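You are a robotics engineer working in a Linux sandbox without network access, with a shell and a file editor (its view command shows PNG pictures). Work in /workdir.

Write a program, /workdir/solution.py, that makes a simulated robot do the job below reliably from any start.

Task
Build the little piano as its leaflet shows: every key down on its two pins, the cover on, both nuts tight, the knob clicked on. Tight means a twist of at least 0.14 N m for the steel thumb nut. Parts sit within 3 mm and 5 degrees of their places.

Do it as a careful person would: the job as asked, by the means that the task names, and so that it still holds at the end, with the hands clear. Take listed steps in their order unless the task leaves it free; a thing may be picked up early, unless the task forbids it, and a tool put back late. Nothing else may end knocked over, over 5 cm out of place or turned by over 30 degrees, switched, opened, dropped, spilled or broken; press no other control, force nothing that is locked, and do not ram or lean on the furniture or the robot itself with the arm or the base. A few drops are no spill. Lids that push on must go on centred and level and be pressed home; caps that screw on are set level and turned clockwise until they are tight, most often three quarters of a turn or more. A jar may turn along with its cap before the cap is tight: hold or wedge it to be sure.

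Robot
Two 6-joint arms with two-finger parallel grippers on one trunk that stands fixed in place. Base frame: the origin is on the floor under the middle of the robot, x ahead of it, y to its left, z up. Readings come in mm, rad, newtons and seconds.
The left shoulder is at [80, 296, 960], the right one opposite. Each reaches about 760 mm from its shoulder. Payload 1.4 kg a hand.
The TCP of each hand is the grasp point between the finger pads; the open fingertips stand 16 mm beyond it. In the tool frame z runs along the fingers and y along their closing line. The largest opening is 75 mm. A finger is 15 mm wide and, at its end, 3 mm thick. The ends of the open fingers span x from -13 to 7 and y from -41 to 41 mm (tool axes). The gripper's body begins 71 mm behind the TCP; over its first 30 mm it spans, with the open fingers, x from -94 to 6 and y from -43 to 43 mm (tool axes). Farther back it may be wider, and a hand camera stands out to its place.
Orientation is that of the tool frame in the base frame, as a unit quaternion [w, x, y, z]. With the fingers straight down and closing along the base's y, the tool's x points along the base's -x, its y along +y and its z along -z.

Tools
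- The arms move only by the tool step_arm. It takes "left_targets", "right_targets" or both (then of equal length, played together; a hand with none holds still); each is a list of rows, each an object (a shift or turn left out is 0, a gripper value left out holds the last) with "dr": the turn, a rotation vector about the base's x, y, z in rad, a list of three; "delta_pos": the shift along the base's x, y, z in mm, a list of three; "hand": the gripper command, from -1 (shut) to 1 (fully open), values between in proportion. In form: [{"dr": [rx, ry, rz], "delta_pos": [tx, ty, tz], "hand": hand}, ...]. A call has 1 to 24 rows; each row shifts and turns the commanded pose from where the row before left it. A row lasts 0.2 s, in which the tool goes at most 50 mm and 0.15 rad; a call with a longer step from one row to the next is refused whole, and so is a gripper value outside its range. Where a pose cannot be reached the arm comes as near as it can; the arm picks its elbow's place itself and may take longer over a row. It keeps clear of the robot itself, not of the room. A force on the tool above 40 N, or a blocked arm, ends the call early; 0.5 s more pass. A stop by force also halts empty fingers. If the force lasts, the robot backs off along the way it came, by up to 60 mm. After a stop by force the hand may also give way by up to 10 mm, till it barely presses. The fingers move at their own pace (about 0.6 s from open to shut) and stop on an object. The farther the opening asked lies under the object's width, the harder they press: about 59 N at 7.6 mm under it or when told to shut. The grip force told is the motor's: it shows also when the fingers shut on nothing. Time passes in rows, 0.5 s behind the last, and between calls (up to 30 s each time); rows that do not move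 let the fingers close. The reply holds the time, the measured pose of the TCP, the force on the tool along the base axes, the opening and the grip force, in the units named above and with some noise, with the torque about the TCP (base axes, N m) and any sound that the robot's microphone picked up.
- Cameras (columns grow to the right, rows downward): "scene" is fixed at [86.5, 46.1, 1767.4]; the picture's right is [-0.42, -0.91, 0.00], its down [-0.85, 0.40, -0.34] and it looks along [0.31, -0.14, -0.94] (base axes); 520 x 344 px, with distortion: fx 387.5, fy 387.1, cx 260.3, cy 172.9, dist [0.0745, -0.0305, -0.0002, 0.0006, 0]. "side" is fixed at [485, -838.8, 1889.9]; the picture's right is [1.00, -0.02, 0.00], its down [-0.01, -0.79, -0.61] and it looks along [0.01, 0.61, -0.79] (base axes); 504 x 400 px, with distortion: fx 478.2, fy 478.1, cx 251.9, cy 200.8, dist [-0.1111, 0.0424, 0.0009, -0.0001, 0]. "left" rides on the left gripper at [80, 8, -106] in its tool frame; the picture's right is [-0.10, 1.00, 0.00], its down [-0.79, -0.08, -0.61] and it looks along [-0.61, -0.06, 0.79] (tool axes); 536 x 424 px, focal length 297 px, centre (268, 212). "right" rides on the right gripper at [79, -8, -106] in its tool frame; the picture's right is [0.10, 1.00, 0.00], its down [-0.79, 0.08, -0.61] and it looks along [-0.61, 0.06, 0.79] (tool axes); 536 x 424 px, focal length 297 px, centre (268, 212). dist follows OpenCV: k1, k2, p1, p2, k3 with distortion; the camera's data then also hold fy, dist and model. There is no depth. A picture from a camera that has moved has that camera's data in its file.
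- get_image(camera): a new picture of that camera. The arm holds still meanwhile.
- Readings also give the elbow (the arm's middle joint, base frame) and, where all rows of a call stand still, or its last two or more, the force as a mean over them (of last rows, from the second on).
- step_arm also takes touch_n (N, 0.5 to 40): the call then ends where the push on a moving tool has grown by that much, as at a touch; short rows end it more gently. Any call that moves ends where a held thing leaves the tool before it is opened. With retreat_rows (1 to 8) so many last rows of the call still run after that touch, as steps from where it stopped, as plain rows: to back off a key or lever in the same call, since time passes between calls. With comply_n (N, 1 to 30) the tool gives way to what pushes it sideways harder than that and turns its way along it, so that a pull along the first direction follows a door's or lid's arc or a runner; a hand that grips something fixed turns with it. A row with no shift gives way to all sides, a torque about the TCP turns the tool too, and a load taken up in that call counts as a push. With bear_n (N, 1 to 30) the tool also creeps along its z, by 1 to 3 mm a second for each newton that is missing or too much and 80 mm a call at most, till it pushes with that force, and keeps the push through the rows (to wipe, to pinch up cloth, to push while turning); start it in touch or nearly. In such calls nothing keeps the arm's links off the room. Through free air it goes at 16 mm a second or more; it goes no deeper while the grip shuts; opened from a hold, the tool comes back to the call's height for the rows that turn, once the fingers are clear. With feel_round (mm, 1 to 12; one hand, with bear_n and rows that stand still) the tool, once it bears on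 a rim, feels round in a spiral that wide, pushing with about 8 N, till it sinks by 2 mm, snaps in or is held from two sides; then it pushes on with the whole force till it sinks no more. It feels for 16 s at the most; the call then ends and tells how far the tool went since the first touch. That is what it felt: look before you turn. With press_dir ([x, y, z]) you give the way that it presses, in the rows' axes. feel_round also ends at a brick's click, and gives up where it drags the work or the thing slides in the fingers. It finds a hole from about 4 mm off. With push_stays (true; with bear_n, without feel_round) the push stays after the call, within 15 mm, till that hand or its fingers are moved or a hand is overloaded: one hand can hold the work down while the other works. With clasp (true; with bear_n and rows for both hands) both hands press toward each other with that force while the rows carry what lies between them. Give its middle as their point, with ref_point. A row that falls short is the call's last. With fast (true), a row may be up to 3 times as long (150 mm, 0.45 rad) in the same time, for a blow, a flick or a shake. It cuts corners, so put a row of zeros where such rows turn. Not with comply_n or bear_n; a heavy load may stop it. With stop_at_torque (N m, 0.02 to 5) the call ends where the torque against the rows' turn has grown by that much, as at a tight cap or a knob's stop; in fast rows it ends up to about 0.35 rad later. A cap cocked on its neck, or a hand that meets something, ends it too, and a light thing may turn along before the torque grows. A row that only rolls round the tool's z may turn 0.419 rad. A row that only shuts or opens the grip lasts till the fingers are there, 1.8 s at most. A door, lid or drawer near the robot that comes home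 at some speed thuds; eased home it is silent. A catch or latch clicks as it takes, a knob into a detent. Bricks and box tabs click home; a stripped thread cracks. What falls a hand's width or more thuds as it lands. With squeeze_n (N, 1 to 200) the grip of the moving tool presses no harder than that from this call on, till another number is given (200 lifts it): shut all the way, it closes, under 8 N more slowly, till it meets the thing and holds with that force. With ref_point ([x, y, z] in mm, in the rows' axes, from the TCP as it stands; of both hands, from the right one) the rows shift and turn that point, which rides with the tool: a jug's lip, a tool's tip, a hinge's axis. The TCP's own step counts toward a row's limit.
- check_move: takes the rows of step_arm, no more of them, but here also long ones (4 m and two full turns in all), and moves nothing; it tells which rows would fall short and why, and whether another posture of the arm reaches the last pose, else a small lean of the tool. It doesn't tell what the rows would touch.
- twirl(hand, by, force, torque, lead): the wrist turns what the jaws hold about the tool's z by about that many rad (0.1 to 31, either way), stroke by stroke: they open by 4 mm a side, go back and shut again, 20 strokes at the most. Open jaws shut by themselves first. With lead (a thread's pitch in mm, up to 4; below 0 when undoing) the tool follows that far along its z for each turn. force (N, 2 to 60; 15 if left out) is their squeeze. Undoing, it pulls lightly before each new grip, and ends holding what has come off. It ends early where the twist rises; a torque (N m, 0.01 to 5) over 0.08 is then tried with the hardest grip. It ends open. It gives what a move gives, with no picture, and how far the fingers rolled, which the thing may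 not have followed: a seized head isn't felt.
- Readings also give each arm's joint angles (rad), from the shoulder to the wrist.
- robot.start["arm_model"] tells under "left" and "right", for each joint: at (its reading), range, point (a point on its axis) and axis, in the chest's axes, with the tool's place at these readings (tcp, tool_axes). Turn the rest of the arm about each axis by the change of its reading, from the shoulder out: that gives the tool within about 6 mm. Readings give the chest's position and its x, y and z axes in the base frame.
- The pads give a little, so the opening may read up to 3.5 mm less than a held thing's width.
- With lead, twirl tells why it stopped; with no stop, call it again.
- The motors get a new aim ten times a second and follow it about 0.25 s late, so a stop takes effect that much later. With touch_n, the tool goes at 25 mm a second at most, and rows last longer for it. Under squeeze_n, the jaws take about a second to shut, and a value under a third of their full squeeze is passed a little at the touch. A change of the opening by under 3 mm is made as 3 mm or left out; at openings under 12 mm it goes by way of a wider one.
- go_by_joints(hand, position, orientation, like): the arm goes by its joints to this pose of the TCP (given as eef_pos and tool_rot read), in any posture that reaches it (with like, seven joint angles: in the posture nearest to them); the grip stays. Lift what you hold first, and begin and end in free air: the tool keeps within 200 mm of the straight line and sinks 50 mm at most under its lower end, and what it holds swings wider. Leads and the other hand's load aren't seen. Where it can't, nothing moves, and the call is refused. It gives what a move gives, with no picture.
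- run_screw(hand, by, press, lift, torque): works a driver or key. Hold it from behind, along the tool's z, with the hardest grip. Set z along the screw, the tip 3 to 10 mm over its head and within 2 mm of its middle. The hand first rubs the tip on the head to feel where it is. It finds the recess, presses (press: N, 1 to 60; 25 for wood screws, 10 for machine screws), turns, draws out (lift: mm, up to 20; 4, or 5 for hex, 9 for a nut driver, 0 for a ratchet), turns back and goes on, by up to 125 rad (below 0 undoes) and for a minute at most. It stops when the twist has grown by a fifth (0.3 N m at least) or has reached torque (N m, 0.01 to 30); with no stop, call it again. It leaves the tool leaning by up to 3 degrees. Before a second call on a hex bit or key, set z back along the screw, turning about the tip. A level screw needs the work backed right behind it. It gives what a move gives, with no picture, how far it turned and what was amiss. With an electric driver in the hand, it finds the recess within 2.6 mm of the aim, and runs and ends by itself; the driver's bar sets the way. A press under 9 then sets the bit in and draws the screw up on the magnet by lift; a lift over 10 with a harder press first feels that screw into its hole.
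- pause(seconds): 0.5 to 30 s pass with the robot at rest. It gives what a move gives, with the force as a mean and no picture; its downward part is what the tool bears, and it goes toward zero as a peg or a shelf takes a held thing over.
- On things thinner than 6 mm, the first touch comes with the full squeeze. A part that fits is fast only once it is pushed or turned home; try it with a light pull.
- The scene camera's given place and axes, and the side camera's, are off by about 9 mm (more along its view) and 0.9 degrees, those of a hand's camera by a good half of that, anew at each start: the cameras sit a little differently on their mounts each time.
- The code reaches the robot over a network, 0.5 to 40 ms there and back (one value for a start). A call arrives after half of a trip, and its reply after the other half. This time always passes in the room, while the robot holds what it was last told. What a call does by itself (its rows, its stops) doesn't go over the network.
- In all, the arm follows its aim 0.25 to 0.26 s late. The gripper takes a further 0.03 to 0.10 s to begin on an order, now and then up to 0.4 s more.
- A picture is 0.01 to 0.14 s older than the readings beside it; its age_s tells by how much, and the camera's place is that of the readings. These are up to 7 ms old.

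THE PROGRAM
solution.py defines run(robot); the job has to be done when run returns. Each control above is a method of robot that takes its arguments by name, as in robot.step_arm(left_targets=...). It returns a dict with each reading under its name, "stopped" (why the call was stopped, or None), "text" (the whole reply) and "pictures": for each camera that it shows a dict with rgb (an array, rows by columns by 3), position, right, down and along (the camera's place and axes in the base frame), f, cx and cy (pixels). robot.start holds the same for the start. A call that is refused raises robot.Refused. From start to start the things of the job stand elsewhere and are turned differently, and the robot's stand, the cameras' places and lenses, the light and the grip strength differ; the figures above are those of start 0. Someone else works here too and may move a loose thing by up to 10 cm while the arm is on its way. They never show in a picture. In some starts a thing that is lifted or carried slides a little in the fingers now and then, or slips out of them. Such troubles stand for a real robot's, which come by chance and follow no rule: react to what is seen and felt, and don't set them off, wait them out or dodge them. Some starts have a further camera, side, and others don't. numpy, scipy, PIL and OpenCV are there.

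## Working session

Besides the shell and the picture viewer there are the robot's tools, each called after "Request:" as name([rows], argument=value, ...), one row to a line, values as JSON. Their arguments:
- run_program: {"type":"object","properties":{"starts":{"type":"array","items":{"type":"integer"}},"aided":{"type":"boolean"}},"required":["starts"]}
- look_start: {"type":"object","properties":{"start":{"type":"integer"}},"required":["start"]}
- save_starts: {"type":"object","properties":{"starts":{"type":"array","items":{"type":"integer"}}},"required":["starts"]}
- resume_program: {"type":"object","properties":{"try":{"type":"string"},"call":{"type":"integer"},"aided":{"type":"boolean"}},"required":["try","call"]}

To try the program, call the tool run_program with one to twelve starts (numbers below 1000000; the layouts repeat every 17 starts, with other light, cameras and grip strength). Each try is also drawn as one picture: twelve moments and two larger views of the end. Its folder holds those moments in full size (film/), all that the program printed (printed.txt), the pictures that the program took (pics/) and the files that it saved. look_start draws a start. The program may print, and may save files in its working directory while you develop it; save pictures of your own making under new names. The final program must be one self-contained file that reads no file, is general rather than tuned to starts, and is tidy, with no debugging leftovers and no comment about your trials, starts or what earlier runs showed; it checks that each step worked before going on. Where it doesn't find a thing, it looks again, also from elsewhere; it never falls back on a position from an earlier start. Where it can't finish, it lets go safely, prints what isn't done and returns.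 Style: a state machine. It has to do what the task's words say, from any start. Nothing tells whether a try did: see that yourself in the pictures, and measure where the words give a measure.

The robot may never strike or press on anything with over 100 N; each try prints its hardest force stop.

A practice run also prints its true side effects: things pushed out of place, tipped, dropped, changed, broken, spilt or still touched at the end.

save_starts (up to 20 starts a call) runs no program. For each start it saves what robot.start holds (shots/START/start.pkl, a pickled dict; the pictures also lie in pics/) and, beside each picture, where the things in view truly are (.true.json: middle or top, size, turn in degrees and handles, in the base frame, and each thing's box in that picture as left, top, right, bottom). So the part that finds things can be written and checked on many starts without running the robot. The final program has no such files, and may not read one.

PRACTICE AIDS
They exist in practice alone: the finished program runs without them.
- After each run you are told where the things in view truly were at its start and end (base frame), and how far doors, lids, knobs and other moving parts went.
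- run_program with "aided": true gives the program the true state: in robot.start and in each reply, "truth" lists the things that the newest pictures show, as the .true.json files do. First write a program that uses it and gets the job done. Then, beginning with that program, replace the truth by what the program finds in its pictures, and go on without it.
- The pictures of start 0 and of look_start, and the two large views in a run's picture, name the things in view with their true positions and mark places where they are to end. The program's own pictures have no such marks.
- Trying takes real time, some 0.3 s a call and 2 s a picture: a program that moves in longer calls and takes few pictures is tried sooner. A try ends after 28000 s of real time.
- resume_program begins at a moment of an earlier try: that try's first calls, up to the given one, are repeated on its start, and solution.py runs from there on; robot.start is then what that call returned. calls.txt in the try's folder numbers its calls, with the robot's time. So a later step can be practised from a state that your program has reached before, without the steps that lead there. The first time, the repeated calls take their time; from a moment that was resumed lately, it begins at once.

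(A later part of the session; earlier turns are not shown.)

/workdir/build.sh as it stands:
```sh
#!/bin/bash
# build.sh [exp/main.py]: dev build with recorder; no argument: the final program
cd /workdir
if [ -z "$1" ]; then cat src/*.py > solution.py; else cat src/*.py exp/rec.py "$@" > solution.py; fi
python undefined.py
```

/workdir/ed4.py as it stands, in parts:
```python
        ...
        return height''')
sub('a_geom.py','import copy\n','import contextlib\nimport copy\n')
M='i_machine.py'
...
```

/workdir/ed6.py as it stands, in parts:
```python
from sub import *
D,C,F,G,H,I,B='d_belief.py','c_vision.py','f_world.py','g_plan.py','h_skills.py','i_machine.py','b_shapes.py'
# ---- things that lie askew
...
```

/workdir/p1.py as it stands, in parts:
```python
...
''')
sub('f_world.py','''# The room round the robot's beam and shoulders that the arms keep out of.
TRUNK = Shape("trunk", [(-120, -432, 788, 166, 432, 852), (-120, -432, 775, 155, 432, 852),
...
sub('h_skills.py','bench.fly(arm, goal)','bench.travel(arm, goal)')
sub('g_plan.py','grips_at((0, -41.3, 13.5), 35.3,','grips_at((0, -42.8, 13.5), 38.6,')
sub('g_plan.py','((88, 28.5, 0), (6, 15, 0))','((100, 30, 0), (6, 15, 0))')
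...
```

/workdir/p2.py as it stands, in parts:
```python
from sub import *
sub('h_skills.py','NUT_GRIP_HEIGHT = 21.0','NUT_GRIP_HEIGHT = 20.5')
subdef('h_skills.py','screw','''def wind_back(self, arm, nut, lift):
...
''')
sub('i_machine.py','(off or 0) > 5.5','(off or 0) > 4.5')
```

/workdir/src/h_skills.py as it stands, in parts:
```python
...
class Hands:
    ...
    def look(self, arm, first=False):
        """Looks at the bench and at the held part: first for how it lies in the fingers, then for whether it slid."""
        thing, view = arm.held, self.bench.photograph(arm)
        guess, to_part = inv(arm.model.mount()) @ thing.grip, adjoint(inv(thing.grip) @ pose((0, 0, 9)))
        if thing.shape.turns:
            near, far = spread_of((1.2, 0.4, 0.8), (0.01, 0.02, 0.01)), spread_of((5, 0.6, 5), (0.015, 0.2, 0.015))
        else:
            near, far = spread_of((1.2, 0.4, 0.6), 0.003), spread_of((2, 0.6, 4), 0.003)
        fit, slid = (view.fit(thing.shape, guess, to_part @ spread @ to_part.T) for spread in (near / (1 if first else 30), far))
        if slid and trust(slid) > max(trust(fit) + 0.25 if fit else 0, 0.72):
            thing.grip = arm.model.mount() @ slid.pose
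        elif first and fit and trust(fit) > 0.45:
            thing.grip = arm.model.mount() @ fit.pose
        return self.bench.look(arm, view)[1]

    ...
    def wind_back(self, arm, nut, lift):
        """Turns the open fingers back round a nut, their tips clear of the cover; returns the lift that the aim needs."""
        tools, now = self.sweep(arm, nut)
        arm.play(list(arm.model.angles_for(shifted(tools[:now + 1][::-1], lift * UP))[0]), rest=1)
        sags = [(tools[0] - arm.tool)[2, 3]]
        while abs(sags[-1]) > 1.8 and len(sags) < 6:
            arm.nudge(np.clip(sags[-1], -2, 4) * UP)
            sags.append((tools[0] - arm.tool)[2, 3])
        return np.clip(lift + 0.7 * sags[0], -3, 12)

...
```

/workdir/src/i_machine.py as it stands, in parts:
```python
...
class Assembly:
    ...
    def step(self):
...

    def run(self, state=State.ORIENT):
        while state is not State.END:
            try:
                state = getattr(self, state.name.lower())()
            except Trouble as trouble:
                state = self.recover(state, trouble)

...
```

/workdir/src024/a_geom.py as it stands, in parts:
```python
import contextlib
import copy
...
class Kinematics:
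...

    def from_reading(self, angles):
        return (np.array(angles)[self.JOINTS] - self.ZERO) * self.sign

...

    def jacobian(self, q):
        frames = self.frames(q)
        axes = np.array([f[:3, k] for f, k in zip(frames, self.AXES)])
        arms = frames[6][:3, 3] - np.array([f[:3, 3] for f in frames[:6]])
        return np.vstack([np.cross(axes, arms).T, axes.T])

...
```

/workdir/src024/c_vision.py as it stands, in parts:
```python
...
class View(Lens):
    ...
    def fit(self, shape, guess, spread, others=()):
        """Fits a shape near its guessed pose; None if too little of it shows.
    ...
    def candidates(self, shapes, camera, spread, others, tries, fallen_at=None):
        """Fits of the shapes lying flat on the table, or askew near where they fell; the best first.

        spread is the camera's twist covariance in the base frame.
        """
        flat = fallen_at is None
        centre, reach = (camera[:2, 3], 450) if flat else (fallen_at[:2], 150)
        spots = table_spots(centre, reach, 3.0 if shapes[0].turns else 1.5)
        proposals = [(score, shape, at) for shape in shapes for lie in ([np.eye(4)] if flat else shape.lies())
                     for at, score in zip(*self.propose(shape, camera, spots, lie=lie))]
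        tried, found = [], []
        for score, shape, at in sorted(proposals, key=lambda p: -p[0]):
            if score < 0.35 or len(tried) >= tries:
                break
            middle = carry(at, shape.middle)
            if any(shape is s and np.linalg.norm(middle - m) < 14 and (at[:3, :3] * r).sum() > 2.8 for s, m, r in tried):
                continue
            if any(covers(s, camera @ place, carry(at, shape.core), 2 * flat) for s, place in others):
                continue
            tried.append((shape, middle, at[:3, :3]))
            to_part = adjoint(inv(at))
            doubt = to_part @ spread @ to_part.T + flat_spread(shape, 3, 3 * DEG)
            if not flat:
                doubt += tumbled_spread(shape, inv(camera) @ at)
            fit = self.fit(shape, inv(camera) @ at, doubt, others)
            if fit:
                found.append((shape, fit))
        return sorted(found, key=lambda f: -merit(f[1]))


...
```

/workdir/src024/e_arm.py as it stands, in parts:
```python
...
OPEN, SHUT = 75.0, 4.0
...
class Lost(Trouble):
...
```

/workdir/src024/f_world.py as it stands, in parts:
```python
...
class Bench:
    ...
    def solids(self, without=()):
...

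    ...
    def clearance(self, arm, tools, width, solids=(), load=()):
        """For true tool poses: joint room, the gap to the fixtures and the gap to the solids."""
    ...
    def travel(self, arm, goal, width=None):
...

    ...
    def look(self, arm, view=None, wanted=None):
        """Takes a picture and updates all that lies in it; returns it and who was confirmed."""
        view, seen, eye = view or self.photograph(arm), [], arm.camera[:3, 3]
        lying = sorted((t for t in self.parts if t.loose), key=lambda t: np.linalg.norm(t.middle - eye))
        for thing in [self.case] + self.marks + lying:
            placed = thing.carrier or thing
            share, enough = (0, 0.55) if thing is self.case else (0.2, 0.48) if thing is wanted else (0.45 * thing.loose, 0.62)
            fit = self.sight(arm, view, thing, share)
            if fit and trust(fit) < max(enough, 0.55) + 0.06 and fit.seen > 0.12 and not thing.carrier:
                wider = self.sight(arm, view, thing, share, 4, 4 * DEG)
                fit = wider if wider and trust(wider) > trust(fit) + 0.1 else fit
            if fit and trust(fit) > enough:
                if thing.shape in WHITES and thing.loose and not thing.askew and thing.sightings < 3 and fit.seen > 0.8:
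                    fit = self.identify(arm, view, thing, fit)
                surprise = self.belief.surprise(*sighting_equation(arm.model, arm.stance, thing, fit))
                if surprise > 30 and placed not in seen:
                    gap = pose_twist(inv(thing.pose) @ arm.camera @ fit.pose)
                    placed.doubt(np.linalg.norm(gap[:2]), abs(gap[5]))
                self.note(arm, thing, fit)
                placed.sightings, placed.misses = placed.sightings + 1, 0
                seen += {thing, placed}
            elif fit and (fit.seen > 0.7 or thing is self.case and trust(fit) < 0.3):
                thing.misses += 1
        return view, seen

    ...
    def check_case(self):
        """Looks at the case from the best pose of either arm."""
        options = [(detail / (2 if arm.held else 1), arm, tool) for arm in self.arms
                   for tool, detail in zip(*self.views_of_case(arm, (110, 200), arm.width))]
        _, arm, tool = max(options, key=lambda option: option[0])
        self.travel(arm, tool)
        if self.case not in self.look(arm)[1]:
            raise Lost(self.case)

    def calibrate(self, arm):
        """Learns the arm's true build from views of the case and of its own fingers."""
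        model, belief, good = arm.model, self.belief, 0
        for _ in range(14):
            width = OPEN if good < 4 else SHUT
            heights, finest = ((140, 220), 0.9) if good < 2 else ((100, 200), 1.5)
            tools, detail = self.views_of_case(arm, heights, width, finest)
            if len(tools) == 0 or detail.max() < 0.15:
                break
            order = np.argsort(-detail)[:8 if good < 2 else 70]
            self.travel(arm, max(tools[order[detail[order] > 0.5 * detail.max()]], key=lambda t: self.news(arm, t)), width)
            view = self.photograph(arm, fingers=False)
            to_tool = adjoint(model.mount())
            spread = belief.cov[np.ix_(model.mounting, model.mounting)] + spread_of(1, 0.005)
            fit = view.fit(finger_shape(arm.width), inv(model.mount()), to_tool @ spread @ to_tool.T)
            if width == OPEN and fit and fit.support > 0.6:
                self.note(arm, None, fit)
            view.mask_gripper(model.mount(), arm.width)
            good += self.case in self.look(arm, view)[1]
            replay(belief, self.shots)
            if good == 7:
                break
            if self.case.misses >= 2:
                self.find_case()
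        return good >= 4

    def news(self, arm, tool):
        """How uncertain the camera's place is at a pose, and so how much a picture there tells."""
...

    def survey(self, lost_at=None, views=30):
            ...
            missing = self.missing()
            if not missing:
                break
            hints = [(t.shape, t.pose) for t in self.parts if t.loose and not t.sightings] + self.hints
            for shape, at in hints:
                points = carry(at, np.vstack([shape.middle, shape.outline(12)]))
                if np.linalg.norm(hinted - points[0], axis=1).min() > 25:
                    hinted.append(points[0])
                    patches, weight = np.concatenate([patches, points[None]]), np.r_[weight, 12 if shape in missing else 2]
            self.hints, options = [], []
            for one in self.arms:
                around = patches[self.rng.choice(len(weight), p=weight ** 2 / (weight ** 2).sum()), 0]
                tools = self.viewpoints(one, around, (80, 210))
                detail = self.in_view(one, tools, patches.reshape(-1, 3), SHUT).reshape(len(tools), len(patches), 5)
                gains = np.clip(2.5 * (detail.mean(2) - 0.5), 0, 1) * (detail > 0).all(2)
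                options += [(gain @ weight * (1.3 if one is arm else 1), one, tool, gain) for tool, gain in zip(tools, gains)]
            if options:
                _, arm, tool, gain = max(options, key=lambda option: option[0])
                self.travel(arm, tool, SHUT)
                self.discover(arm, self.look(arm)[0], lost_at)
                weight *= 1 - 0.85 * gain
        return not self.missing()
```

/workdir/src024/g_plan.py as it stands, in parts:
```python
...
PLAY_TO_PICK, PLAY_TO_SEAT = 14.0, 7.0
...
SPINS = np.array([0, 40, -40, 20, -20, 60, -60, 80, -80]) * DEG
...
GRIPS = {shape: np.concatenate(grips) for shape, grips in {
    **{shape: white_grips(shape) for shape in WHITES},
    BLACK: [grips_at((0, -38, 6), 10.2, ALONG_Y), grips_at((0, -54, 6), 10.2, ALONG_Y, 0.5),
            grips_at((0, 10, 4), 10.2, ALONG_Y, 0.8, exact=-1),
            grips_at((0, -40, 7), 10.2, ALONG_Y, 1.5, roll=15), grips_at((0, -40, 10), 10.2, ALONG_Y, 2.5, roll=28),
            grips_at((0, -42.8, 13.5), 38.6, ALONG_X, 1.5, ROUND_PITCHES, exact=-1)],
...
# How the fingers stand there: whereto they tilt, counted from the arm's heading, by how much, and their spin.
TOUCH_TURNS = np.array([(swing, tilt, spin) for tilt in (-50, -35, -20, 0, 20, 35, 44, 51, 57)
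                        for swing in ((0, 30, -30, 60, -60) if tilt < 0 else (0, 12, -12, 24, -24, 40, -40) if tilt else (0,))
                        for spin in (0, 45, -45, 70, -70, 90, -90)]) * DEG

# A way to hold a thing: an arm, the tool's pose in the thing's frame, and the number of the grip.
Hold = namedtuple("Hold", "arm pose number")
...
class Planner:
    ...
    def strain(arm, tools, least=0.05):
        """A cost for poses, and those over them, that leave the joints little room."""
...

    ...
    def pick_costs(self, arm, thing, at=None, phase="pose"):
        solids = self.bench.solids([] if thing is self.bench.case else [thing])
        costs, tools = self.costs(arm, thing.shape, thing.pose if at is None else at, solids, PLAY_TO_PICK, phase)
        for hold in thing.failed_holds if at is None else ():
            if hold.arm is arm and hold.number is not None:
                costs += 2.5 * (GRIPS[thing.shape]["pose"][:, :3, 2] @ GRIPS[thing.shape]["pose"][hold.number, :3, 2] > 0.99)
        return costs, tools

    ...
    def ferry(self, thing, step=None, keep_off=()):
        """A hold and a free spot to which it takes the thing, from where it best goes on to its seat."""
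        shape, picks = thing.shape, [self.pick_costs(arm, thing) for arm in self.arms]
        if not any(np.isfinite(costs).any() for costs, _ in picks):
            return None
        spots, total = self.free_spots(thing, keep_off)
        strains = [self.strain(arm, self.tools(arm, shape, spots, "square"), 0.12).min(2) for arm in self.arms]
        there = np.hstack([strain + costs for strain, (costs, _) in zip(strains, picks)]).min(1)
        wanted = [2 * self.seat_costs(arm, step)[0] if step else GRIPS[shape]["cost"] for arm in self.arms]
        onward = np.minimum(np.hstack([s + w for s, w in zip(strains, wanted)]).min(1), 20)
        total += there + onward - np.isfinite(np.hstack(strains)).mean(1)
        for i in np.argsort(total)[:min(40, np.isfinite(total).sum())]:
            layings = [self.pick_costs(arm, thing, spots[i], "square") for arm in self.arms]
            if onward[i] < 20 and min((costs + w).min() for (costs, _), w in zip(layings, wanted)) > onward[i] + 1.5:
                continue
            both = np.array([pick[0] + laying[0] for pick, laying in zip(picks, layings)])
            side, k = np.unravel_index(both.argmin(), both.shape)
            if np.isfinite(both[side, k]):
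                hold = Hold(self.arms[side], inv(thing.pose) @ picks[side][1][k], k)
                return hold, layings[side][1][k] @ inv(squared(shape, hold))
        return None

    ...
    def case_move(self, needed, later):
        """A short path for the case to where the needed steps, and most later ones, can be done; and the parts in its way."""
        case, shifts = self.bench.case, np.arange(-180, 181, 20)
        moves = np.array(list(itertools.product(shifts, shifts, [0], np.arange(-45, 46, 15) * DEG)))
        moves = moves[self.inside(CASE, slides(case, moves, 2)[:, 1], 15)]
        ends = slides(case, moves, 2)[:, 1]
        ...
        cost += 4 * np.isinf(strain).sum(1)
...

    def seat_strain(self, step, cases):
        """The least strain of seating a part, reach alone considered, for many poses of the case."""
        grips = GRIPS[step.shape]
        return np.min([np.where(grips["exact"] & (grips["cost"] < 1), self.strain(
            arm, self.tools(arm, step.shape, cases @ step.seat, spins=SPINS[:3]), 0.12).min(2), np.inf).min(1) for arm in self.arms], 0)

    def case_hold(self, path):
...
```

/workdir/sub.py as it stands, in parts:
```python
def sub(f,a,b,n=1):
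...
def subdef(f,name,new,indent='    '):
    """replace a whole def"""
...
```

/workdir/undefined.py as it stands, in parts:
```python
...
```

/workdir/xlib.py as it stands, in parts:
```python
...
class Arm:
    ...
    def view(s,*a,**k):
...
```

```bash
cd /workdir && cat > p3.py <<'E'
from sub import *
subdef('a_geom.py','from_reading','')
subdef('a_geom.py','jacobian','')
sub('c_vision.py','''            if any(shape is s and np.linalg.norm(middle - m) < 14 and (at[:3, :3] * r).sum() > 2.8 for s, m, r in tried):
''','''            if any(shape is s and np.linalg.norm(middle - m) < 14 and (at[:3, :3] * r).sum() > 2.8
                   for s, m, r in tried):
''')
sub('f_world.py','''            share, enough = (0, 0.55) if thing is self.case else (0.2, 0.48) if thing is wanted else (0.45 * thing.loose, 0.62)
''','''            share, enough = {wanted: (0.2, 0.48), self.case: (0, 0.55)}.get(thing, (0.45 * thing.loose, 0.62))
''')
sub('f_world.py','''            self.travel(arm, max(tools[order[detail[order] > 0.5 * detail.max()]], key=lambda t: self.news(arm, t)), width)
''','''            tools = tools[order[detail[order] > 0.5 * detail.max()]]
            self.travel(arm, max(tools, key=lambda t: self.news(arm, t)), width)
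''')
sub('f_world.py','''                    patches, weight = np.concatenate([patches, points[None]]), np.r_[weight, 12 if shape in missing else 2]
''','''                    patches = np.concatenate([patches, points[None]])
                    weight = np.r_[weight, 12 if shape in missing else 2]
''')
sub('f_world.py','''                options += [(gain @ weight * (1.3 if one is arm else 1), one, tool, gain) for tool, gain in zip(tools, gains)]
''','''                bonus = 1.3 if one is arm else 1
                options += [(bonus * gain @ weight, one, tool, gain) for tool, gain in zip(tools, gains)]
''')
sub('g_plan.py','''TOUCH_TURNS = np.array([(swing, tilt, spin) for tilt in (-50, -35, -20, 0, 20, 35, 44, 51, 57)
                        for swing in ((0, 30, -30, 60, -60) if tilt < 0 else (0, 12, -12, 24, -24, 40, -40) if tilt else (0,))
''','''TOUCH_TURNS = np.array([(swing, tilt, spin)
                        for tilts, swings in (((-50, -35, -20), (0, 30, -30, 60, -60)), ((0,), (0,)),
                                              ((20, 35, 44, 51, 57), (0, 12, -12, 24, -24, 40, -40)))
                        for tilt in tilts for swing in swings
''')
sub('g_plan.py','''                costs += 2.5 * (GRIPS[thing.shape]["pose"][:, :3, 2] @ GRIPS[thing.shape]["pose"][hold.number, :3, 2] > 0.99)
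''','''                fingers = GRIPS[thing.shape]["pose"][:, :3, 2]
                costs += 2.5 * (fingers @ fingers[hold.number] > 0.99)
''')
sub('g_plan.py','''            if onward[i] < 20 and min((costs + w).min() for (costs, _), w in zip(layings, wanted)) > onward[i] + 1.5:
''','''            among_others = min((costs + w).min() for (costs, _), w in zip(layings, wanted))
            if onward[i] < 20 and among_others > onward[i] + 1.5:
''') if 0 else None
sub('g_plan.py','''        """A short path for the case to where the needed steps, and most later ones, can be done; and the parts in its way."""
''','''        """A short path for the case to where the needed steps and most later ones can be done, and its blockers."""
''')
sub('g_plan.py','''        grips = GRIPS[step.shape]
        return np.min([np.where(grips["exact"] & (grips["cost"] < 1), self.strain(
            arm, self.tools(arm, step.shape, cases @ step.seat, spins=SPINS[:3]), 0.12).min(2), np.inf).min(1) for arm in self.arms], 0)
''','''        handy = GRIPS[step.shape]["exact"] & (GRIPS[step.shape]["cost"] < 1)
        tools = [self.tools(arm, step.shape, cases @ step.seat, spins=SPINS[:3])[:, handy] for arm in self.arms]
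        return np.min([self.strain(arm, at, 0.12).min((1, 2)) for arm, at in zip(self.arms, tools)], 0)
''')
sub('h_skills.py','''        fit, slid = (view.fit(thing.shape, guess, to_part @ spread @ to_part.T) for spread in (near / (1 if first else 30), far))
''','''        fit, slid = (view.fit(thing.shape, guess, to_part @ spread @ to_part.T)
                     for spread in (near / (1 if first else 30), far))
''')
sub('h_skills.py','''"""Turns the open fingers back round a nut, their tips clear of the cover; returns the lift that the aim needs."""''','''"""Turns the open fingers back round a nut, their tips clear of the cover; returns the lift that this needs."""''')
sub('a_geom.py','import contextlib','''"""Builds the little piano: eight white keys, five black keys, the cover, two nuts and the knob.

The hand cameras fit edge models to the kit, and one filter learns from these fits both where
the things lie and how the arms truly stand. A state machine then takes the leaflet's steps in
their order, checks each by eye or by feel, and mends what went wrong before it goes on.
"""
import contextlib''')
E
python p3.py; sed -n 204p src/g_plan.py; awk 'length>120 {print FILENAME": "FNR": "length": "$0}' src/*.py
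```

```text
        thing = arm.held
src/g_plan.py: 207: 121:         _, wide, near = self.bench.clearance(arm, tools, min(arm.width + PLAY_TO_PICK, OPEN), self.bench.solids([thing]))
```

```bash
cd /workdir && cat > p4.py <<'E'
from sub import *
sub('g_plan.py','''        _, wide, near = self.bench.clearance(arm, tools, min(arm.width + PLAY_TO_PICK, OPEN), self.bench.solids([thing]))
''','''        opening = min(arm.width + PLAY_TO_PICK, OPEN)
        _, wide, near = self.bench.clearance(arm, tools, opening, self.bench.solids([thing]))
''')
sub('f_world.py','''        _, arm, tool = max(options, key=lambda option: option[0])
        self.travel(arm, tool)
''','''        if not options:
            raise Lost(self.case)
        _, arm, tool = max(options, key=lambda option: option[0])
        self.travel(arm, tool)
''')
sub('i_machine.py','except Trouble as trouble:','except (Trouble, self.bench.robot.Refused) as trouble:')
E
python p4.py && ./build.sh exp/go.py && (timeout 250 python t5.py - 0 3 9 2>&1 | tail -5 | cut -c1-200 &  timeout 250 python z7.py 2>&1 | tail -5 | cut -c1-200; wait)
```

```text
0 LLLRfLcfRRRLLLRfRfM(179,-45)LfLfLL 5
3 LLLLLRRRLLLfM(206,-45)LRfLfL<nut57 7,-8 o0.6>fLL 6
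9 fLLLfLfLfLfLLLLfLfLfLM(184,30)fLfLRL 7
SUR CHO T no nut was found
SUR CHO T no nut was found
FIN Stopped because no nut was found. Not done: nut, knob
END 15 1442
ok
```

```bash
cd /workdir && ./build.sh && rm -rf src025 && cp -r src src025 && cp solution.py final025.py && grep -n -E "open\(|pickle|import|print" solution.py && wc -l solution.py
```

```text
7:import contextlib
8:import copy
9:import enum
10:import itertools
11:import math
12:from collections import namedtuple
14:import cv2
15:import numpy as np
16:from scipy.spatial import ConvexHull
17:from scipy.spatial.transform import Rotation
2537:            print(f"Stopped because {self.failure}. Not done:", ", ".join(s.shape.name for s in STEPS[self.count:]))
2567 solution.py
```

Request:
run_program(starts=[92,93,94,95,96,97,98,99,100,101,102,103])

```text
start 92: the program ran to its end; ended at 2313 s after 1495 calls; force stops 0; side effects: none; picture: runs/025_start92/film.png
truly, at the start (base frame, mm): red piano case middle [530.0, 151.0, 766.0], turned -45.0 degrees; white piano key middle [674.0, -197.0, 746.0], turned -135.0 degrees; white piano key middle [430.0, 331.0, 746.0], turned 125.0 degrees; white piano key middle [548.0, -110.0, 746.0], turned -54.0 degrees; white piano key middle [330.0, 187.0, 746.0], turned -48.0 degrees; white piano key middle [497.0, -31.0, 746.0], turned 16.0 degrees; white piano key middle [673.0, 87.0, 746.0], turned -48.0 degrees; white piano key middle [340.0, 128.0, 746.0], turned -46.0 degrees; white piano key middle [405.0, 65.0, 746.0], turned 112.0 degrees; black piano key middle [473.0, 297.0, 750.0], turned -57.0 degrees; black piano key middle [394.0, 460.0, 750.0], turned 138.0 degrees; black piano key middle [418.0, 392.0, 750.0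], turned -37.0 degrees; black piano key middle [264.0, 275.0, 750.0], turned 156.0 degrees; black piano key middle [264.0, 177.0, 750.0], turned -46.0 degrees; grey key cover middle [746.0, -83.0, 747.0], turned 105.0 degrees; steel thumb nut middle [583.0, -10.0, 747.0], turned 117.0 degrees
truly, at the end (base frame, mm): red piano case middle [376.0, 190.0, 766.0], turned -73.0 degrees; white piano key middle [375.0, 192.0, 760.0], turned -71.0 degrees; white piano key middle [363.0, 232.0, 760.0], turned -71.0 degrees; white piano key middle [393.0, 132.0, 760.0], turned -72.0 degrees; white piano key middle [357.0, 253.0, 760.0], turned -72.0 degrees; white piano key middle [381.0, 172.0, 760.0], turned -71.0 degrees; white piano key middle [387.0, 152.0, 760.0], turned -72.0 degrees; white piano key middle [369.0, 212.0, 760.0], turned -71.0 degrees; white piano key middle [399.0, 112.0, 760.0], turned -73.0 degrees; black piano key middle [383.0, 228.0, 764.0], turned -71.0 degrees; black piano key middle [408.0, 148.0, 764.0], turned -71.0 degrees; black piano key middle [377.0, 248.0, 764.0], turned -72.0 degrees; black piano key middle [396.0, 188.0, 764.0], turned -71.0 degrees; black piano key middle [402.0, 168.0, 764.0], turned -71.0 degrees; grey key cover middle [419.0, 197.0, 774.0], turned -73.0 degrees; steel thumb nut middle [391.0, 288.0, 788.0], turned 116.0 degrees

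start 93: the program ran to its end; ended at 3481 s after 1732 calls; force stops 0; side effects: none; picture: runs/025_start93/film.png
truly, at the start (base frame, mm): red piano case middle [524.0, -9.0, 766.0], turned 135.0 degrees; white piano key middle [361.0, -181.0, 746.0], turned -135.0 degrees; white piano key middle [308.0, -29.0, 746.0], turned -38.0 degrees; white piano key middle [505.0, -230.0, 746.0], turned 156.0 degrees; white piano key middle [237.0, 35.0, 746.0], turned -46.0 degrees; white piano key middle [597.0, -258.0, 746.0], turned -38.0 degrees; white piano key middle [457.0, -156.0, 746.0], turned -41.0 degrees; white piano key middle [275.0, 7.0, 746.0], turned -49.0 degrees; white piano key middle [383.0, -94.0, 746.0], turned 5.0 degrees; black piano key middle [347.0, 119.0, 750.0], turned -48.0 degrees; black piano key middle [533.0, 152.0, 750.0], turned 82.0 degrees; black piano key middle [299.0, 239.0, 750.0], turned -32.0 degrees; black piano key middle [375.0, 325.0, 750.0], turned -104.0 degrees; black piano key middle [202.0, 193.0, 750.0], turned 24.0 degrees; grey key cover middle [681.0, -270.0, 747.0], turned -135.0 degrees; steel thumb nut middle [673.0, -188.0, 747.0], turned 0.0 degrees
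truly, at the end (base frame, mm): red piano case middle [448.0, -27.0, 766.0], turned 121.0 degrees; white piano key middle [484.0, -84.0, 760.0], turned 120.0 degrees; white piano key middle [430.0, 6.0, 760.0], turned 121.0 degrees; white piano key middle [463.0, -48.0, 760.0], turned 120.0 degrees; white piano key middle [452.0, -30.0, 760.0], turned 121.0 degrees; white piano key middle [441.0, -12.0, 760.0], turned 120.0 degrees; white piano key middle [473.0, -66.0, 760.0], turned 120.0 degrees; white piano key middle [419.0, 24.0, 760.0], turned 121.0 degrees; white piano key middle [408.0, 42.0, 760.0], turned 121.0 degrees; black piano key middle [452.0, -67.0, 764.0], turned 120.0 degrees; black piano key middle [463.0, -85.0, 764.0], turned 119.0 degrees; black piano key middle [430.0, -31.0, 764.0], turned 120.0 degrees; black piano key middle [420.0, -13.0, 764.0], turned 120.0 degrees; black piano key middle [409.0, 6.0, 764.0], turned 120.0 degrees; grey key cover middle [663.0, -279.0, 742.0], turned -135.0 degrees; steel thumb nut middle [473.0, -223.0, 747.0], turned 40.0 degrees
Stopped because no cover was found. Not done: cover, nut, nut, knob

start 94: the program ran to its end; ended at 1139 s after 655 calls; force stops 0; side effects: none; picture: runs/025_start94/film.png
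truly, at the start (base frame, mm): red piano case middle [602.0, 109.0, 766.0], turned -138.0 degrees; white piano key middle [437.0, -43.0, 746.0], turned -39.0 degrees; white piano key middle [421.0, 243.0, 746.0], turned 29.0 degrees; white piano key middle [698.0, -148.0, 746.0], turned -31.0 degrees; white piano key middle [277.0, 142.0, 746.0], turned -57.0 degrees; white piano key middle [494.0, 177.0, 746.0], turned -41.0 degrees; white piano key middle [694.0, 40.0, 746.0], turned 140.0 degrees; white piano key middle [371.0, 86.0, 746.0], turned -45.0 degrees; white piano key middle [402.0, 8.0, 746.0], turned -35.0 degrees; black piano key middle [392.0, 350.0, 750.0], turned 132.0 degrees; black piano key middle [412.0, 475.0, 750.0], turned -129.0 degrees; black piano key middle [315.0, 419.0, 750.0], turned 148.0 degrees; black piano key middle [308.0, 278.0, 750.0], turned -132.0 degrees; black piano key middle [219.0, 234.0, 750.0], turned -67.0 degrees; grey key cover middle [721.0, -24.0, 747.0], turned 49.0 degrees; steel thumb nut middle [439.0, -117.0, 747.0], turned 95.0 degrees
truly, at the end (base frame, mm): red piano case middle [600.0, 112.0, 766.0], turned -136.0 degrees; white piano key middle [648.0, 158.0, 760.0], turned -137.0 degrees; white piano key middle [588.0, 100.0, 760.0], turned -137.0 degrees; white piano key middle [698.0, -148.0, 746.0], turned -31.0 degrees; white piano key middle [602.0, 114.0, 760.0], turned -136.0 degrees; white piano key middle [633.0, 144.0, 760.0], turned -137.0 degrees; white piano key middle [694.0, 40.0, 746.0], turned 140.0 degrees; white piano key middle [618.0, 129.0, 760.0], turned -137.0 degrees; white piano key middle [402.0, 8.0, 746.0], turned -35.0 degrees; black piano key middle [392.0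, 350.0, 750.0], turned 132.0 degrees; black piano key middle [412.0, 475.0, 750.0], turned -129.0 degrees; black piano key middle [315.0, 419.0, 750.0], turned 148.0 degrees; black piano key middle [308.0, 278.0, 750.0], turned -132.0 degrees; black piano key middle [219.0, 234.0, 750.0], turned -67.0 degrees; grey key cover middle [497.0, 238.0, 747.0], turned 59.0 degrees; steel thumb nut middle [439.0, -117.0, 747.0], turned 95.0 degrees
Stopped because the cover did not get down to the table. Not done: white key D/G/A, white key E/B, top white key, black key, black key, black key, black key, black key, cover, nut, nut, knob

start 95: the program ran to its end; ended at 2519 s after 1671 calls; force stops 0; side effects: none; picture: runs/025_start95/film.png
truly, at the start (base frame, mm): red piano case middle [592.0, -64.0, 766.0], turned -37.0 degrees; white piano key middle [504.0, -222.0, 746.0], turned -41.0 degrees; white piano key middle [402.0, -99.0, 746.0], turned -44.0 degrees; white piano key middle [766.0, -248.0, 746.0], turned -47.0 degrees; white piano key middle [332.0, -20.0, 746.0], turned -46.0 degrees; white piano key middle [466.0, -161.0, 746.0], turned -47.0 degrees; white piano key middle [564.0, -270.0, 746.0], turned -35.0 degrees; white piano key middle [373.0, -50.0, 746.0], turned -53.0 degrees; white piano key middle [402.0, -154.0, 746.0], turned -46.0 degrees; black piano key middle [661.0, 58.0, 750.0], turned -134.0 degrees; black piano key middle [323.0, 119.0, 750.0], turned -56.0 degrees; black piano key middle [480.0, 178.0, 750.0], turned 135.0 degrees; black piano key middle [449.0, 251.0, 750.0], turned -18.0 degrees; black piano key middle [476.0, 54.0, 750.0], turned 151.0 degrees; grey key cover middle [712.0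, -217.0, 747.0], turned 45.0 degrees; steel thumb nut middle [677.0, -329.0, 747.0], turned 123.0 degrees
truly, at the end (base frame, mm): red piano case middle [410.0, -23.0, 766.0], turned -82.0 degrees; white piano key middle [409.0, -20.0, 760.0], turned -81.0 degrees; white piano key middle [415.0, -62.0, 760.0], turned -81.0 degrees; white piano key middle [417.0, -83.0, 760.0], turned -81.0 degrees; white piano key middle [401.0, 43.0, 760.0], turned -82.0 degrees; white piano key middle [403.0, 22.0, 760.0], turned -82.0 degrees; white piano key middle [412.0, -41.0, 760.0], turned -80.0 degrees; white piano key middle [406.0, 1.0, 760.0], turned -81.0 degrees; white piano key middle [420.0, -103.0, 760.0], turned -82.0 degrees; black piano key middle [434.0, -69.0, 764.0], turned -80.0 degrees; black piano key middle [420.0, 35.0, 764.0], turned -81.0 degrees; black piano key middle [423.0, 14.0, 764.0], turned -80.0 degrees; black piano key middle [432.0, -49.0, 764.0], turned -80.0 degrees; black piano key middle [428.0, -28.0, 764.0], turned -80.0 degrees; grey key cover middle [453.0, -24.0, 774.0], turned -82.0 degrees; steel thumb nut middle [465.0, -119.0, 788.0], turned 175.0 degrees

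start 96: the program ran to its end; ended at 2048 s after 1333 calls; force stops 0; side effects: none; picture: runs/025_start96/film.png
truly, at the start (base frame, mm): red piano case middle [485.0, 98.0, 766.0], turned -45.0 degrees; white piano key middle [421.0, -105.0, 746.0], turned -63.0 degrees; white piano key middle [313.0, 29.0, 746.0], turned -45.0 degrees; white piano key middle [494.0, -136.0, 746.0], turned -48.0 degrees; white piano key middle [243.0, 95.0, 746.0], turned 141.0 degrees; white piano key middle [402.0, -28.0, 746.0], turned -39.0 degrees; white piano key middle [595.0, -163.0, 746.0], turned -129.0 degrees; white piano key middle [300.0, 73.0, 746.0], turned -48.0 degrees; white piano key middle [340.0, -14.0, 746.0], turned -53.0 degrees; black piano key middle [347.0, 259.0, 750.0], turned -48.0 degrees; black piano key middle [475.0, 409.0, 750.0], turned -59.0 degrees; black piano key middle [403.0, 353.0, 750.0], turned 23.0 degrees; black piano key middle [514.0, 265.0, 750.0], turned 25.0 degrees; black piano key middle [188.0, 205.0, 750.0], turned -120.0 degrees; grey key cover middle [733.0, -59.0, 747.0], turned -63.0 degrees; steel thumb nut middle [639.0, -134.0, 747.0], turned -38.0 degrees
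truly, at the end (base frame, mm): red piano case middle [332.0, 157.0, 766.0], turned -30.0 degrees; white piano key middle [330.0, 158.0, 760.0], turned -29.0 degrees; white piano key middle [293.0, 179.0, 760.0], turned -28.0 degrees; white piano key middle [385.0, 127.0, 760.0], turned -28.0 degrees; white piano key middle [275.0, 190.0, 760.0], turned -29.0 degrees; white piano key middle [348.0, 148.0, 760.0], turned -28.0 degrees; white piano key middle [367.0, 137.0, 760.0], turned -28.0 degrees; white piano key middle [312.0, 169.0, 760.0], turned -28.0 degrees; white piano key middle [403.0, 117.0, 760.0], turned -29.0 degrees; black piano key middle [293.0, 200.0, 764.0], turned -28.0 degrees; black piano key middle [311.0, 190.0, 764.0], turned -28.0 degrees; black piano key middle [348.0, 170.0, 764.0], turned -29.0 degrees; black piano key middle [366.0, 159.0, 764.0], turned -27.0 degrees; black piano key middle [385.0, 149.0, 764.0], turned -27.0 degrees; grey key cover middle [360.0, 190.0, 774.0], turned -29.0 degrees; steel thumb nut middle [443.0, 143.0, 788.0], turned 49.0 degrees

start 97: the program ran to its end; ended at 2633 s after 1633 calls; force stops 0; side effects: none; picture: runs/025_start97/film.png
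truly, at the start (base frame, mm): red piano case middle [548.0, 23.0, 766.0], turned 157.0 degrees; white piano key middle [504.0, -298.0, 746.0], turned -110.0 degrees; white piano key middle [318.0, -40.0, 746.0], turned -42.0 degrees; white piano key middle [591.0, -356.0, 746.0], turned 121.0 degrees; white piano key middle [367.0, 168.0, 746.0], turned 132.0 degrees; white piano key middle [416.0, -103.0, 746.0], turned -47.0 degrees; white piano key middle [533.0, -202.0, 746.0], turned 35.0 degrees; white piano key middle [289.0, 9.0, 746.0], turned -42.0 degrees; white piano key middle [364.0, -81.0, 746.0], turned -48.0 degrees; black piano key middle [406.0, 313.0, 750.0], turned -115.0 degrees; black piano key middle [380.0, 87.0, 750.0], turned -46.0 degrees; black piano key middle [215.0, 156.0, 750.0], turned -94.0 degrees; black piano key middle [330.0, 290.0, 750.0], turned 87.0 degrees; black piano key middle [224.0, 11.0, 750.0], turned -57.0 degrees; grey key cover middle [733.0, -163.0, 747.0], turned -33.0 degrees; steel thumb nut middle [379.0, -194.0, 747.0], turned -1.0 degrees
truly, at the end (base frame, mm): red piano case middle [410.0, 141.0, 766.0], turned 111.0 degrees; white piano key middle [412.0, 138.0, 760.0], turned 112.0 degrees; white piano key middle [427.0, 99.0, 760.0], turned 112.0 degrees; white piano key middle [389.0, 197.0, 760.0], turned 112.0 degrees; white piano key middle [435.0, 79.0, 760.0], turned 112.0 degrees; white piano key middle [396.0, 177.0, 760.0], turned 112.0 degrees; white piano key middle [404.0, 157.0, 760.0], turned 112.0 degrees; white piano key middle [419.0, 118.0, 760.0], turned 112.0 degrees; white piano key middle [382.0, 216.0, 760.0], turned 112.0 degrees; black piano key middle [383.0, 161.0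, 764.0], turned 112.0 degrees; black piano key middle [406.0, 102.0, 764.0], turned 112.0 degrees; black piano key middle [376.0, 179.0, 764.0], turned 111.0 degrees; black piano key middle [414.0, 82.0, 764.0], turned 112.0 degrees; black piano key middle [391.0, 141.0, 764.0], turned 112.0 degrees; grey key cover middle [368.0, 131.0, 774.0], turned 111.0 degrees; steel thumb nut middle [403.0, 42.0, 788.0], turned 117.0 degrees

start 98: the program ran to its end; ended at 2481 s after 1643 calls; force stops 0; side effects: none; picture: runs/025_start98/film.png
truly, at the start (base frame, mm): red piano case middle [519.0, 120.0, 766.0], turned -135.0 degrees; white piano key middle [696.0, -253.0, 746.0], turned 84.0 degrees; white piano key middle [364.0, -4.0, 746.0], turned -32.0 degrees; white piano key middle [440.0, -195.0, 746.0], turned -133.0 degrees; white piano key middle [286.0, 16.0, 746.0], turned 127.0 degrees; white piano key middle [575.0, -58.0, 746.0], turned -46.0 degrees; white piano key middle [566.0, -282.0, 746.0], turned -96.0 degrees; white piano key middle [279.0, 252.0, 746.0], turned -151.0 degrees; white piano key middle [483.0, -56.0, 746.0], turned 131.0 degrees; black piano key middle [402.0, 297.0, 750.0], turned 145.0 degrees; black piano key middle [425.0, 248.0, 750.0], turned -47.0 degrees; black piano key middle [388.0, 375.0, 750.0], turned 1.0 degrees; black piano key middle [264.0, 99.0, 750.0], turned 69.0 degrees; black piano key middle [399.0, 168.0, 750.0], turned 145.0 degrees; grey key cover middle [724.0, -1.0, 747.0], turned 127.0 degrees; steel thumb nut middle [701.0, -103.0, 747.0], turned -17.0 degrees
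truly, at the end (base frame, mm): red piano case middle [402.0, 159.0, 766.0], turned -122.0 degrees; white piano key middle [404.0, 164.0, 760.0], turned -124.0 degrees; white piano key middle [426.0, 199.0, 760.0], turned -123.0 degrees; white piano key middle [370.0, 109.0, 760.0], turned -122.0 degrees; white piano key middle [437.0, 217.0, 760.0], turned -123.0 degrees; white piano key middle [393.0, 146.0, 760.0], turned -124.0 degrees; white piano key middle [381.0, 128.0, 760.0], turned -123.0 degrees; white piano key middle [415.0, 182.0, 760.0], turned -124.0 degrees; white piano key middle [359.0, 92.0, 760.0], turned -122.0 degrees; black piano key middle [392.0, 109.0, 764.0], turned -124.0 degrees; black piano key middle [447.0, 198.0, 764.0], turned -124.0 degrees; black piano key middle [436.0, 180.0, 764.0], turned -124.0 degrees; black piano key middle [403.0, 127.0, 764.0], turned -124.0 degrees; black piano key middle [414.0, 145.0, 764.0], turned -124.0 degrees; grey key cover middle [434.0, 131.0, 774.0], turned -122.0 degrees; steel thumb nut middle [485.0, 213.0, 788.0], turned -175.0 degrees

start 99: the program ran to its end; ended at 1539 s after 926 calls; force stops 0; side effects: none; picture: runs/025_start99/film.png
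truly, at the start (base frame, mm): red piano case middle [537.0, 55.0, 766.0], turned -48.0 degrees; white piano key middle [641.0, -266.0, 746.0], turned -132.0 degrees; white piano key middle [293.0, 198.0, 746.0], turned -131.0 degrees; white piano key middle [401.0, -159.0, 746.0], turned -137.0 degrees; white piano key middle [299.0, 78.0, 746.0], turned -44.0 degrees; white piano key middle [433.0, -62.0, 746.0], turned -46.0 degrees; white piano key middle [492.0, -119.0, 746.0], turned -48.0 degrees; white piano key middle [349.0, 31.0, 746.0], turned -26.0 degrees; white piano key middle [400.0, -26.0, 746.0], turned -38.0 degrees; black piano key middle [245.0, 78.0, 750.0], turned -53.0 degrees; black piano key middle [602.0, 172.0, 750.0], turned -146.0 degrees; black piano key middle [382.0, 315.0, 750.0], turned 134.0 degrees; black piano key middle [449.0, 275.0, 750.0], turned 140.0 degrees; black piano key middle [227.0, 174.0, 750.0], turned -157.0 degrees; grey key cover middle [773.0, -126.0, 747.0], turned -64.0 degrees; steel thumb nut middle [502.0, -244.0, 747.0], turned -153.0 degrees
truly, at the end (base frame, mm): red piano case middle [537.0, 55.0, 766.0], turned -48.0 degrees; white piano key middle [534.0, 58.0, 760.0], turned -48.0 degrees; white piano key middle [506.0, 88.0, 760.0], turned -47.0 degrees; white piano key middle [520.0, 73.0, 760.0], turned -47.0 degrees; white piano key middle [491.0, 104.0, 760.0], turned -48.0 degrees; white piano key middle [562.0, 26.0, 760.0], turned -47.0 degrees; white piano key middle [548.0, 41.0, 760.0], turned -47.0 degrees; white piano key middle [577.0, 11.0, 760.0], turned -47.0 degrees; white piano key middle [591.0, -5.0, 760.0], turned -47.0 degrees; black piano key middle [555.0, 62.0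, 764.0], turned -47.0 degrees; black piano key middle [512.0, 109.0, 764.0], turned -48.0 degrees; black piano key middle [526.0, 93.0, 764.0], turned -48.0 degrees; black piano key middle [564.0, 33.0, 779.0], turned -47.0 degrees; black piano key middle [569.0, 47.0, 764.0], turned -47.0 degrees; grey key cover middle [773.0, -126.0, 747.0], turned -64.0 degrees; steel thumb nut middle [502.0, -244.0, 747.0], turned -153.0 degrees
Stopped because there is no room to lay the black key down. Not done: black key, cover, nut, nut, knob

start 100: the program ran to its end; ended at 2363 s after 1486 calls; force stops 0; side effects: none; picture: runs/025_start100/film.png
truly, at the start (base frame, mm): red piano case middle [514.0, 104.0, 766.0], turned -56.0 degrees; white piano key middle [397.0, -109.0, 746.0], turned -39.0 degrees; white piano key middle [302.0, 20.0, 746.0], turned -42.0 degrees; white piano key middle [532.0, -123.0, 746.0], turned -27.0 degrees; white piano key middle [203.0, 65.0, 746.0], turned -39.0 degrees; white piano key middle [346.0, -86.0, 746.0], turned -35.0 degrees; white piano key middle [442.0, -131.0, 746.0], turned -41.0 degrees; white piano key middle [231.0, 23.0, 746.0], turned -51.0 degrees; white piano key middle [332.0, -20.0, 746.0], turned -42.0 degrees; black piano key middle [262.0, 310.0, 750.0], turned 28.0 degrees; black piano key middle [401.0, 341.0, 750.0], turned 47.0 degrees; black piano key middle [297.0, 148.0, 750.0], turned -112.0 degrees; black piano key middle [374.0, 79.0, 750.0], turned 50.0 degrees; black piano key middle [197.0, 174.0, 750.0], turned -53.0 degrees; grey key cover middle [685.0, -95.0, 747.0], turned 131.0 degrees; steel thumb nut middle [561.0, -261.0, 747.0], turned -151.0 degrees
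truly, at the end (base frame, mm): red piano case middle [396.0, 183.0, 766.0], turned -100.0 degrees; white piano key middle [406.0, 247.0, 760.0], turned -98.0 degrees; white piano key middle [388.0, 144.0, 760.0], turned -98.0 degrees; white piano key middle [399.0, 205.0, 760.0], turned -98.0 degrees; white piano key middle [395.0, 185.0, 760.0], turned -98.0 degrees; white piano key middle [402.0, 226.0, 760.0], turned -98.0 degrees; white piano key middle [392.0, 164.0, 760.0], turned -98.0 degrees; white piano key middle [385.0, 123.0, 760.0], turned -99.0 degrees; white piano key middle [381.0, 103.0, 760.0], turned -99.0 degrees; black piano key middle [419.0, 213.0, 764.0], turned -98.0 degrees; black piano key middle [405.0, 130.0, 764.0], turned -98.0 degrees; black piano key middle [422.0, 234.0, 764.0], turned -98.0 degrees; black piano key middle [411.0, 172.0, 764.0], turned -98.0 degrees; black piano key middle [408.0, 151.0, 764.0], turned -98.0 degrees; grey key cover middle [436.0, 169.0, 774.0], turned -100.0 degrees; steel thumb nut middle [419.0, 74.0, 788.0], turned -146.0 degrees

start 101: the program ran to its end; ended at 2092 s after 1359 calls; force stops 0; side effects: none; picture: runs/025_start101/film.png
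truly, at the start (base frame, mm): red piano case middle [480.0, -371.0, 766.0], turned -88.0 degrees; white piano key middle [373.0, -670.0, 746.0], turned 91.0 degrees; white piano key middle [279.0, -303.0, 746.0], turned -82.0 degrees; white piano key middle [214.0, -651.0, 746.0], turned 100.0 degrees; white piano key middle [273.0, -190.0, 746.0], turned -98.0 degrees; white piano key middle [250.0, -421.0, 746.0], turned -90.0 degrees; white piano key middle [250.0, -525.0, 746.0], turned -91.0 degrees; white piano key middle [289.0, -246.0, 746.0], turned 77.0 degrees; white piano key middle [319.0, -367.0, 746.0], turned -92.0 degrees; black piano key middle [518.0, -168.0, 750.0], turned -105.0 degrees; black piano key middle [442.0, -189.0, 750.0], turned 8.0 degrees; black piano key middle [551.0, -96.0, 750.0], turned 64.0 degrees; black piano key middle [257.0, -36.0, 750.0], turned -122.0 degrees; black piano key middle [272.0, -132.0, 750.0], turned -94.0 degrees; grey key cover middle [415.0, -600.0, 747.0], turned 0.0 degrees; steel thumb nut middle [235.0, -591.0, 747.0], turned 52.0 degrees
truly, at the end (base frame, mm): red piano case middle [442.0, -329.0, 766.0], turned -92.0 degrees; white piano key middle [442.0, -327.0, 760.0], turned -91.0 degrees; white piano key middle [441.0, -348.0, 760.0], turned -90.0 degrees; white piano key middle [442.0, -305.0, 760.0], turned -91.0 degrees; white piano key middle [443.0, -263.0, 760.0], turned -92.0 degrees; white piano key middle [441.0, -369.0, 760.0], turned -90.0 degrees; white piano key middle [443.0, -284.0, 760.0], turned -92.0 degrees; white piano key middle [440.0, -390.0, 760.0], turned -90.0 degrees; white piano key middle [440.0, -411.0, 760.0], turned -91.0 degrees; black piano key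 middle [462.0, -274.0, 764.0], turned -92.0 degrees; black piano key middle [461.0, -295.0, 764.0], turned -91.0 degrees; black piano key middle [460.0, -337.0, 764.0], turned -91.0 degrees; black piano key middle [459.0, -379.0, 764.0], turned -90.0 degrees; black piano key middle [460.0, -358.0, 764.0], turned -89.0 degrees; grey key cover middle [485.0, -338.0, 774.0], turned -92.0 degrees; steel thumb nut middle [487.0, -241.0, 788.0], turned 137.0 degrees

start 102: the program ran to its end; ended at 2316 s after 1479 calls; force stops 0; side effects: none; picture: runs/025_start102/film.png
truly, at the start (base frame, mm): red piano case middle [548.0, 106.0, 766.0], turned -46.0 degrees; white piano key middle [655.0, -247.0, 746.0], turned -32.0 degrees; white piano key middle [362.0, 8.0, 746.0], turned -46.0 degrees; white piano key middle [450.0, -24.0, 746.0], turned -43.0 degrees; white piano key middle [273.0, 53.0, 746.0], turned -48.0 degrees; white piano key middle [632.0, -36.0, 746.0], turned 126.0 degrees; white piano key middle [766.0, -120.0, 746.0], turned -74.0 degrees; white piano key middle [322.0, 30.0, 746.0], turned -52.0 degrees; white piano key middle [388.0, -32.0, 746.0], turned -45.0 degrees; black piano key middle [469.0, 240.0, 750.0], turned -44.0 degrees; black piano key middle [239.0, 271.0, 750.0], turned -55.0 degrees; black piano key middle [197.0, 113.0, 750.0], turned 42.0 degrees; black piano key middle [333.0, 317.0, 750.0], turned 157.0 degrees; black piano key middle [498.0, -52.0, 750.0], turned -75.0 degrees; grey key cover middle [621.0, -140.0, 747.0], turned 48.0 degrees; steel thumb nut middle [521.0, -104.0, 747.0], turned -130.0 degrees
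truly, at the end (base frame, mm): red piano case middle [401.0, 20.0, 766.0], turned -89.0 degrees; white piano key middle [401.0, 23.0, 760.0], turned -88.0 degrees; white piano key middle [400.0, 65.0, 760.0], turned -88.0 degrees; white piano key middle [401.0, -41.0, 760.0], turned -88.0 degrees; white piano key middle [400.0, 86.0, 760.0], turned -90.0 degrees; white piano key middle [401.0, 2.0, 760.0], turned -88.0 degrees; white piano key middle [401.0, -20.0, 760.0], turned -88.0 degrees; white piano key middle [400.0, 43.0, 760.0], turned -88.0 degrees; white piano key middle [401.0, -61.0, 760.0], turned -89.0 degrees; black piano key middle [418.0, 76.0, 764.0], turned -90.0 degrees; black piano key middle [420.0, -9.0, 764.0], turned -87.0 degrees; black piano key middle [420.0, -30.0, 764.0], turned -87.0 degrees; black piano key middle [419.0, 13.0, 764.0], turned -88.0 degrees; black piano key middle [419.0, 55.0, 764.0], turned -88.0 degrees; grey key cover middle [444.0, 12.0, 774.0], turned -89.0 degrees; steel thumb nut middle [442.0, 109.0, 788.0], turned 34.0 degrees

start 103: the program ran to its end; ended at 2081 s after 1303 calls; force stops 0; side effects: none; picture: runs/025_start103/film.png
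truly, at the start (base frame, mm): red piano case middle [508.0, -53.0, 766.0], turned -89.0 degrees; white piano key middle [400.0, -234.0, 746.0], turned 98.0 degrees; white piano key middle [362.0, 50.0, 746.0], turned -91.0 degrees; white piano key middle [331.0, -349.0, 746.0], turned -136.0 degrees; white piano key middle [350.0, 142.0, 746.0], turned -93.0 degrees; white piano key middle [361.0, -101.0, 746.0], turned -89.0 degrees; white piano key middle [278.0, -218.0, 746.0], turned -165.0 degrees; white piano key middle [362.0, 100.0, 746.0], turned -88.0 degrees; white piano key middle [358.0, -9.0, 746.0], turned -82.0 degrees; black piano key middle [552.0, 212.0, 750.0], turned -170.0 degrees; black piano key middle [618.0, 152.0, 750.0], turned 175.0 degrees; black piano key middle [464.0, 224.0, 750.0], turned 12.0 degrees; black piano key middle [496.0, 313.0, 750.0], turned 93.0 degrees; black piano key middle [350.0, 213.0, 750.0], turned -25.0 degrees; grey key cover middle [575.0, -310.0, 747.0], turned -54.0 degrees; steel thumb nut middle [273.0, 79.0, 747.0], turned -95.0 degrees
truly, at the end (base frame, mm): red piano case middle [394.0, -69.0, 766.0], turned -72.0 degrees; white piano key middle [393.0, -66.0, 760.0], turned -70.0 degrees; white piano key middle [380.0, -27.0, 760.0], turned -70.0 degrees; white piano key middle [412.0, -126.0, 760.0], turned -71.0 degrees; white piano key middle [373.0, -6.0, 760.0], turned -71.0 degrees; white piano key middle [400.0, -87.0, 760.0], turned -70.0 degrees; white piano key middle [406.0, -107.0, 760.0], turned -70.0 degrees; white piano key middle [386.0, -47.0, 760.0], turned -70.0 degrees; white piano key middle [419.0, -146.0, 760.0], turned -71.0 degrees; black piano key middle [394.0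, -10.0, 764.0], turned -71.0 degrees; black piano key middle [420.0, -90.0, 764.0], turned -70.0 degrees; black piano key middle [414.0, -70.0, 764.0], turned -70.0 degrees; black piano key middle [427.0, -110.0, 764.0], turned -70.0 degrees; black piano key middle [400.0, -30.0, 764.0], turned -71.0 degrees; grey key cover middle [437.0, -63.0, 774.0], turned -72.0 degrees; steel thumb nut middle [406.0, 29.0, 788.0], turned -24.0 degrees
```

```bash
cd /workdir
ls runs/025_start93 runs/025_start93/film; ls runs/025_start93/pics | wc -l; ls runs/025_start93/pics | head -4; cat runs/025_start93/pics/$(ls runs/025_start93/pics | grep json | tail -1)
```

```text
runs/025_start93:
calls.txt
film
film.png
pics
printed.txt
solution.py

runs/025_start93/film:
00_0s.png
01_80s.png
02_141s.png
03_332s.png
04_627s.png
05_863s.png
06_1181s.png
07_1453s.png
08_1999s.png
09_2746s.png
10_3052s.png
11_3481s.png
716
000_left.json
000_left.png
000_right.json
000_right.png
{"position": [383.7, 217.4, 872.4], "right": [0.8468, -0.5301, 0.0437], "down": [-0.3657, -0.5206, 0.7715], "along": [-0.3862, -0.6693, -0.6347], "f": 297.2, "cx": 268.0, "cy": 212.0, "age_s": 0.038}
```

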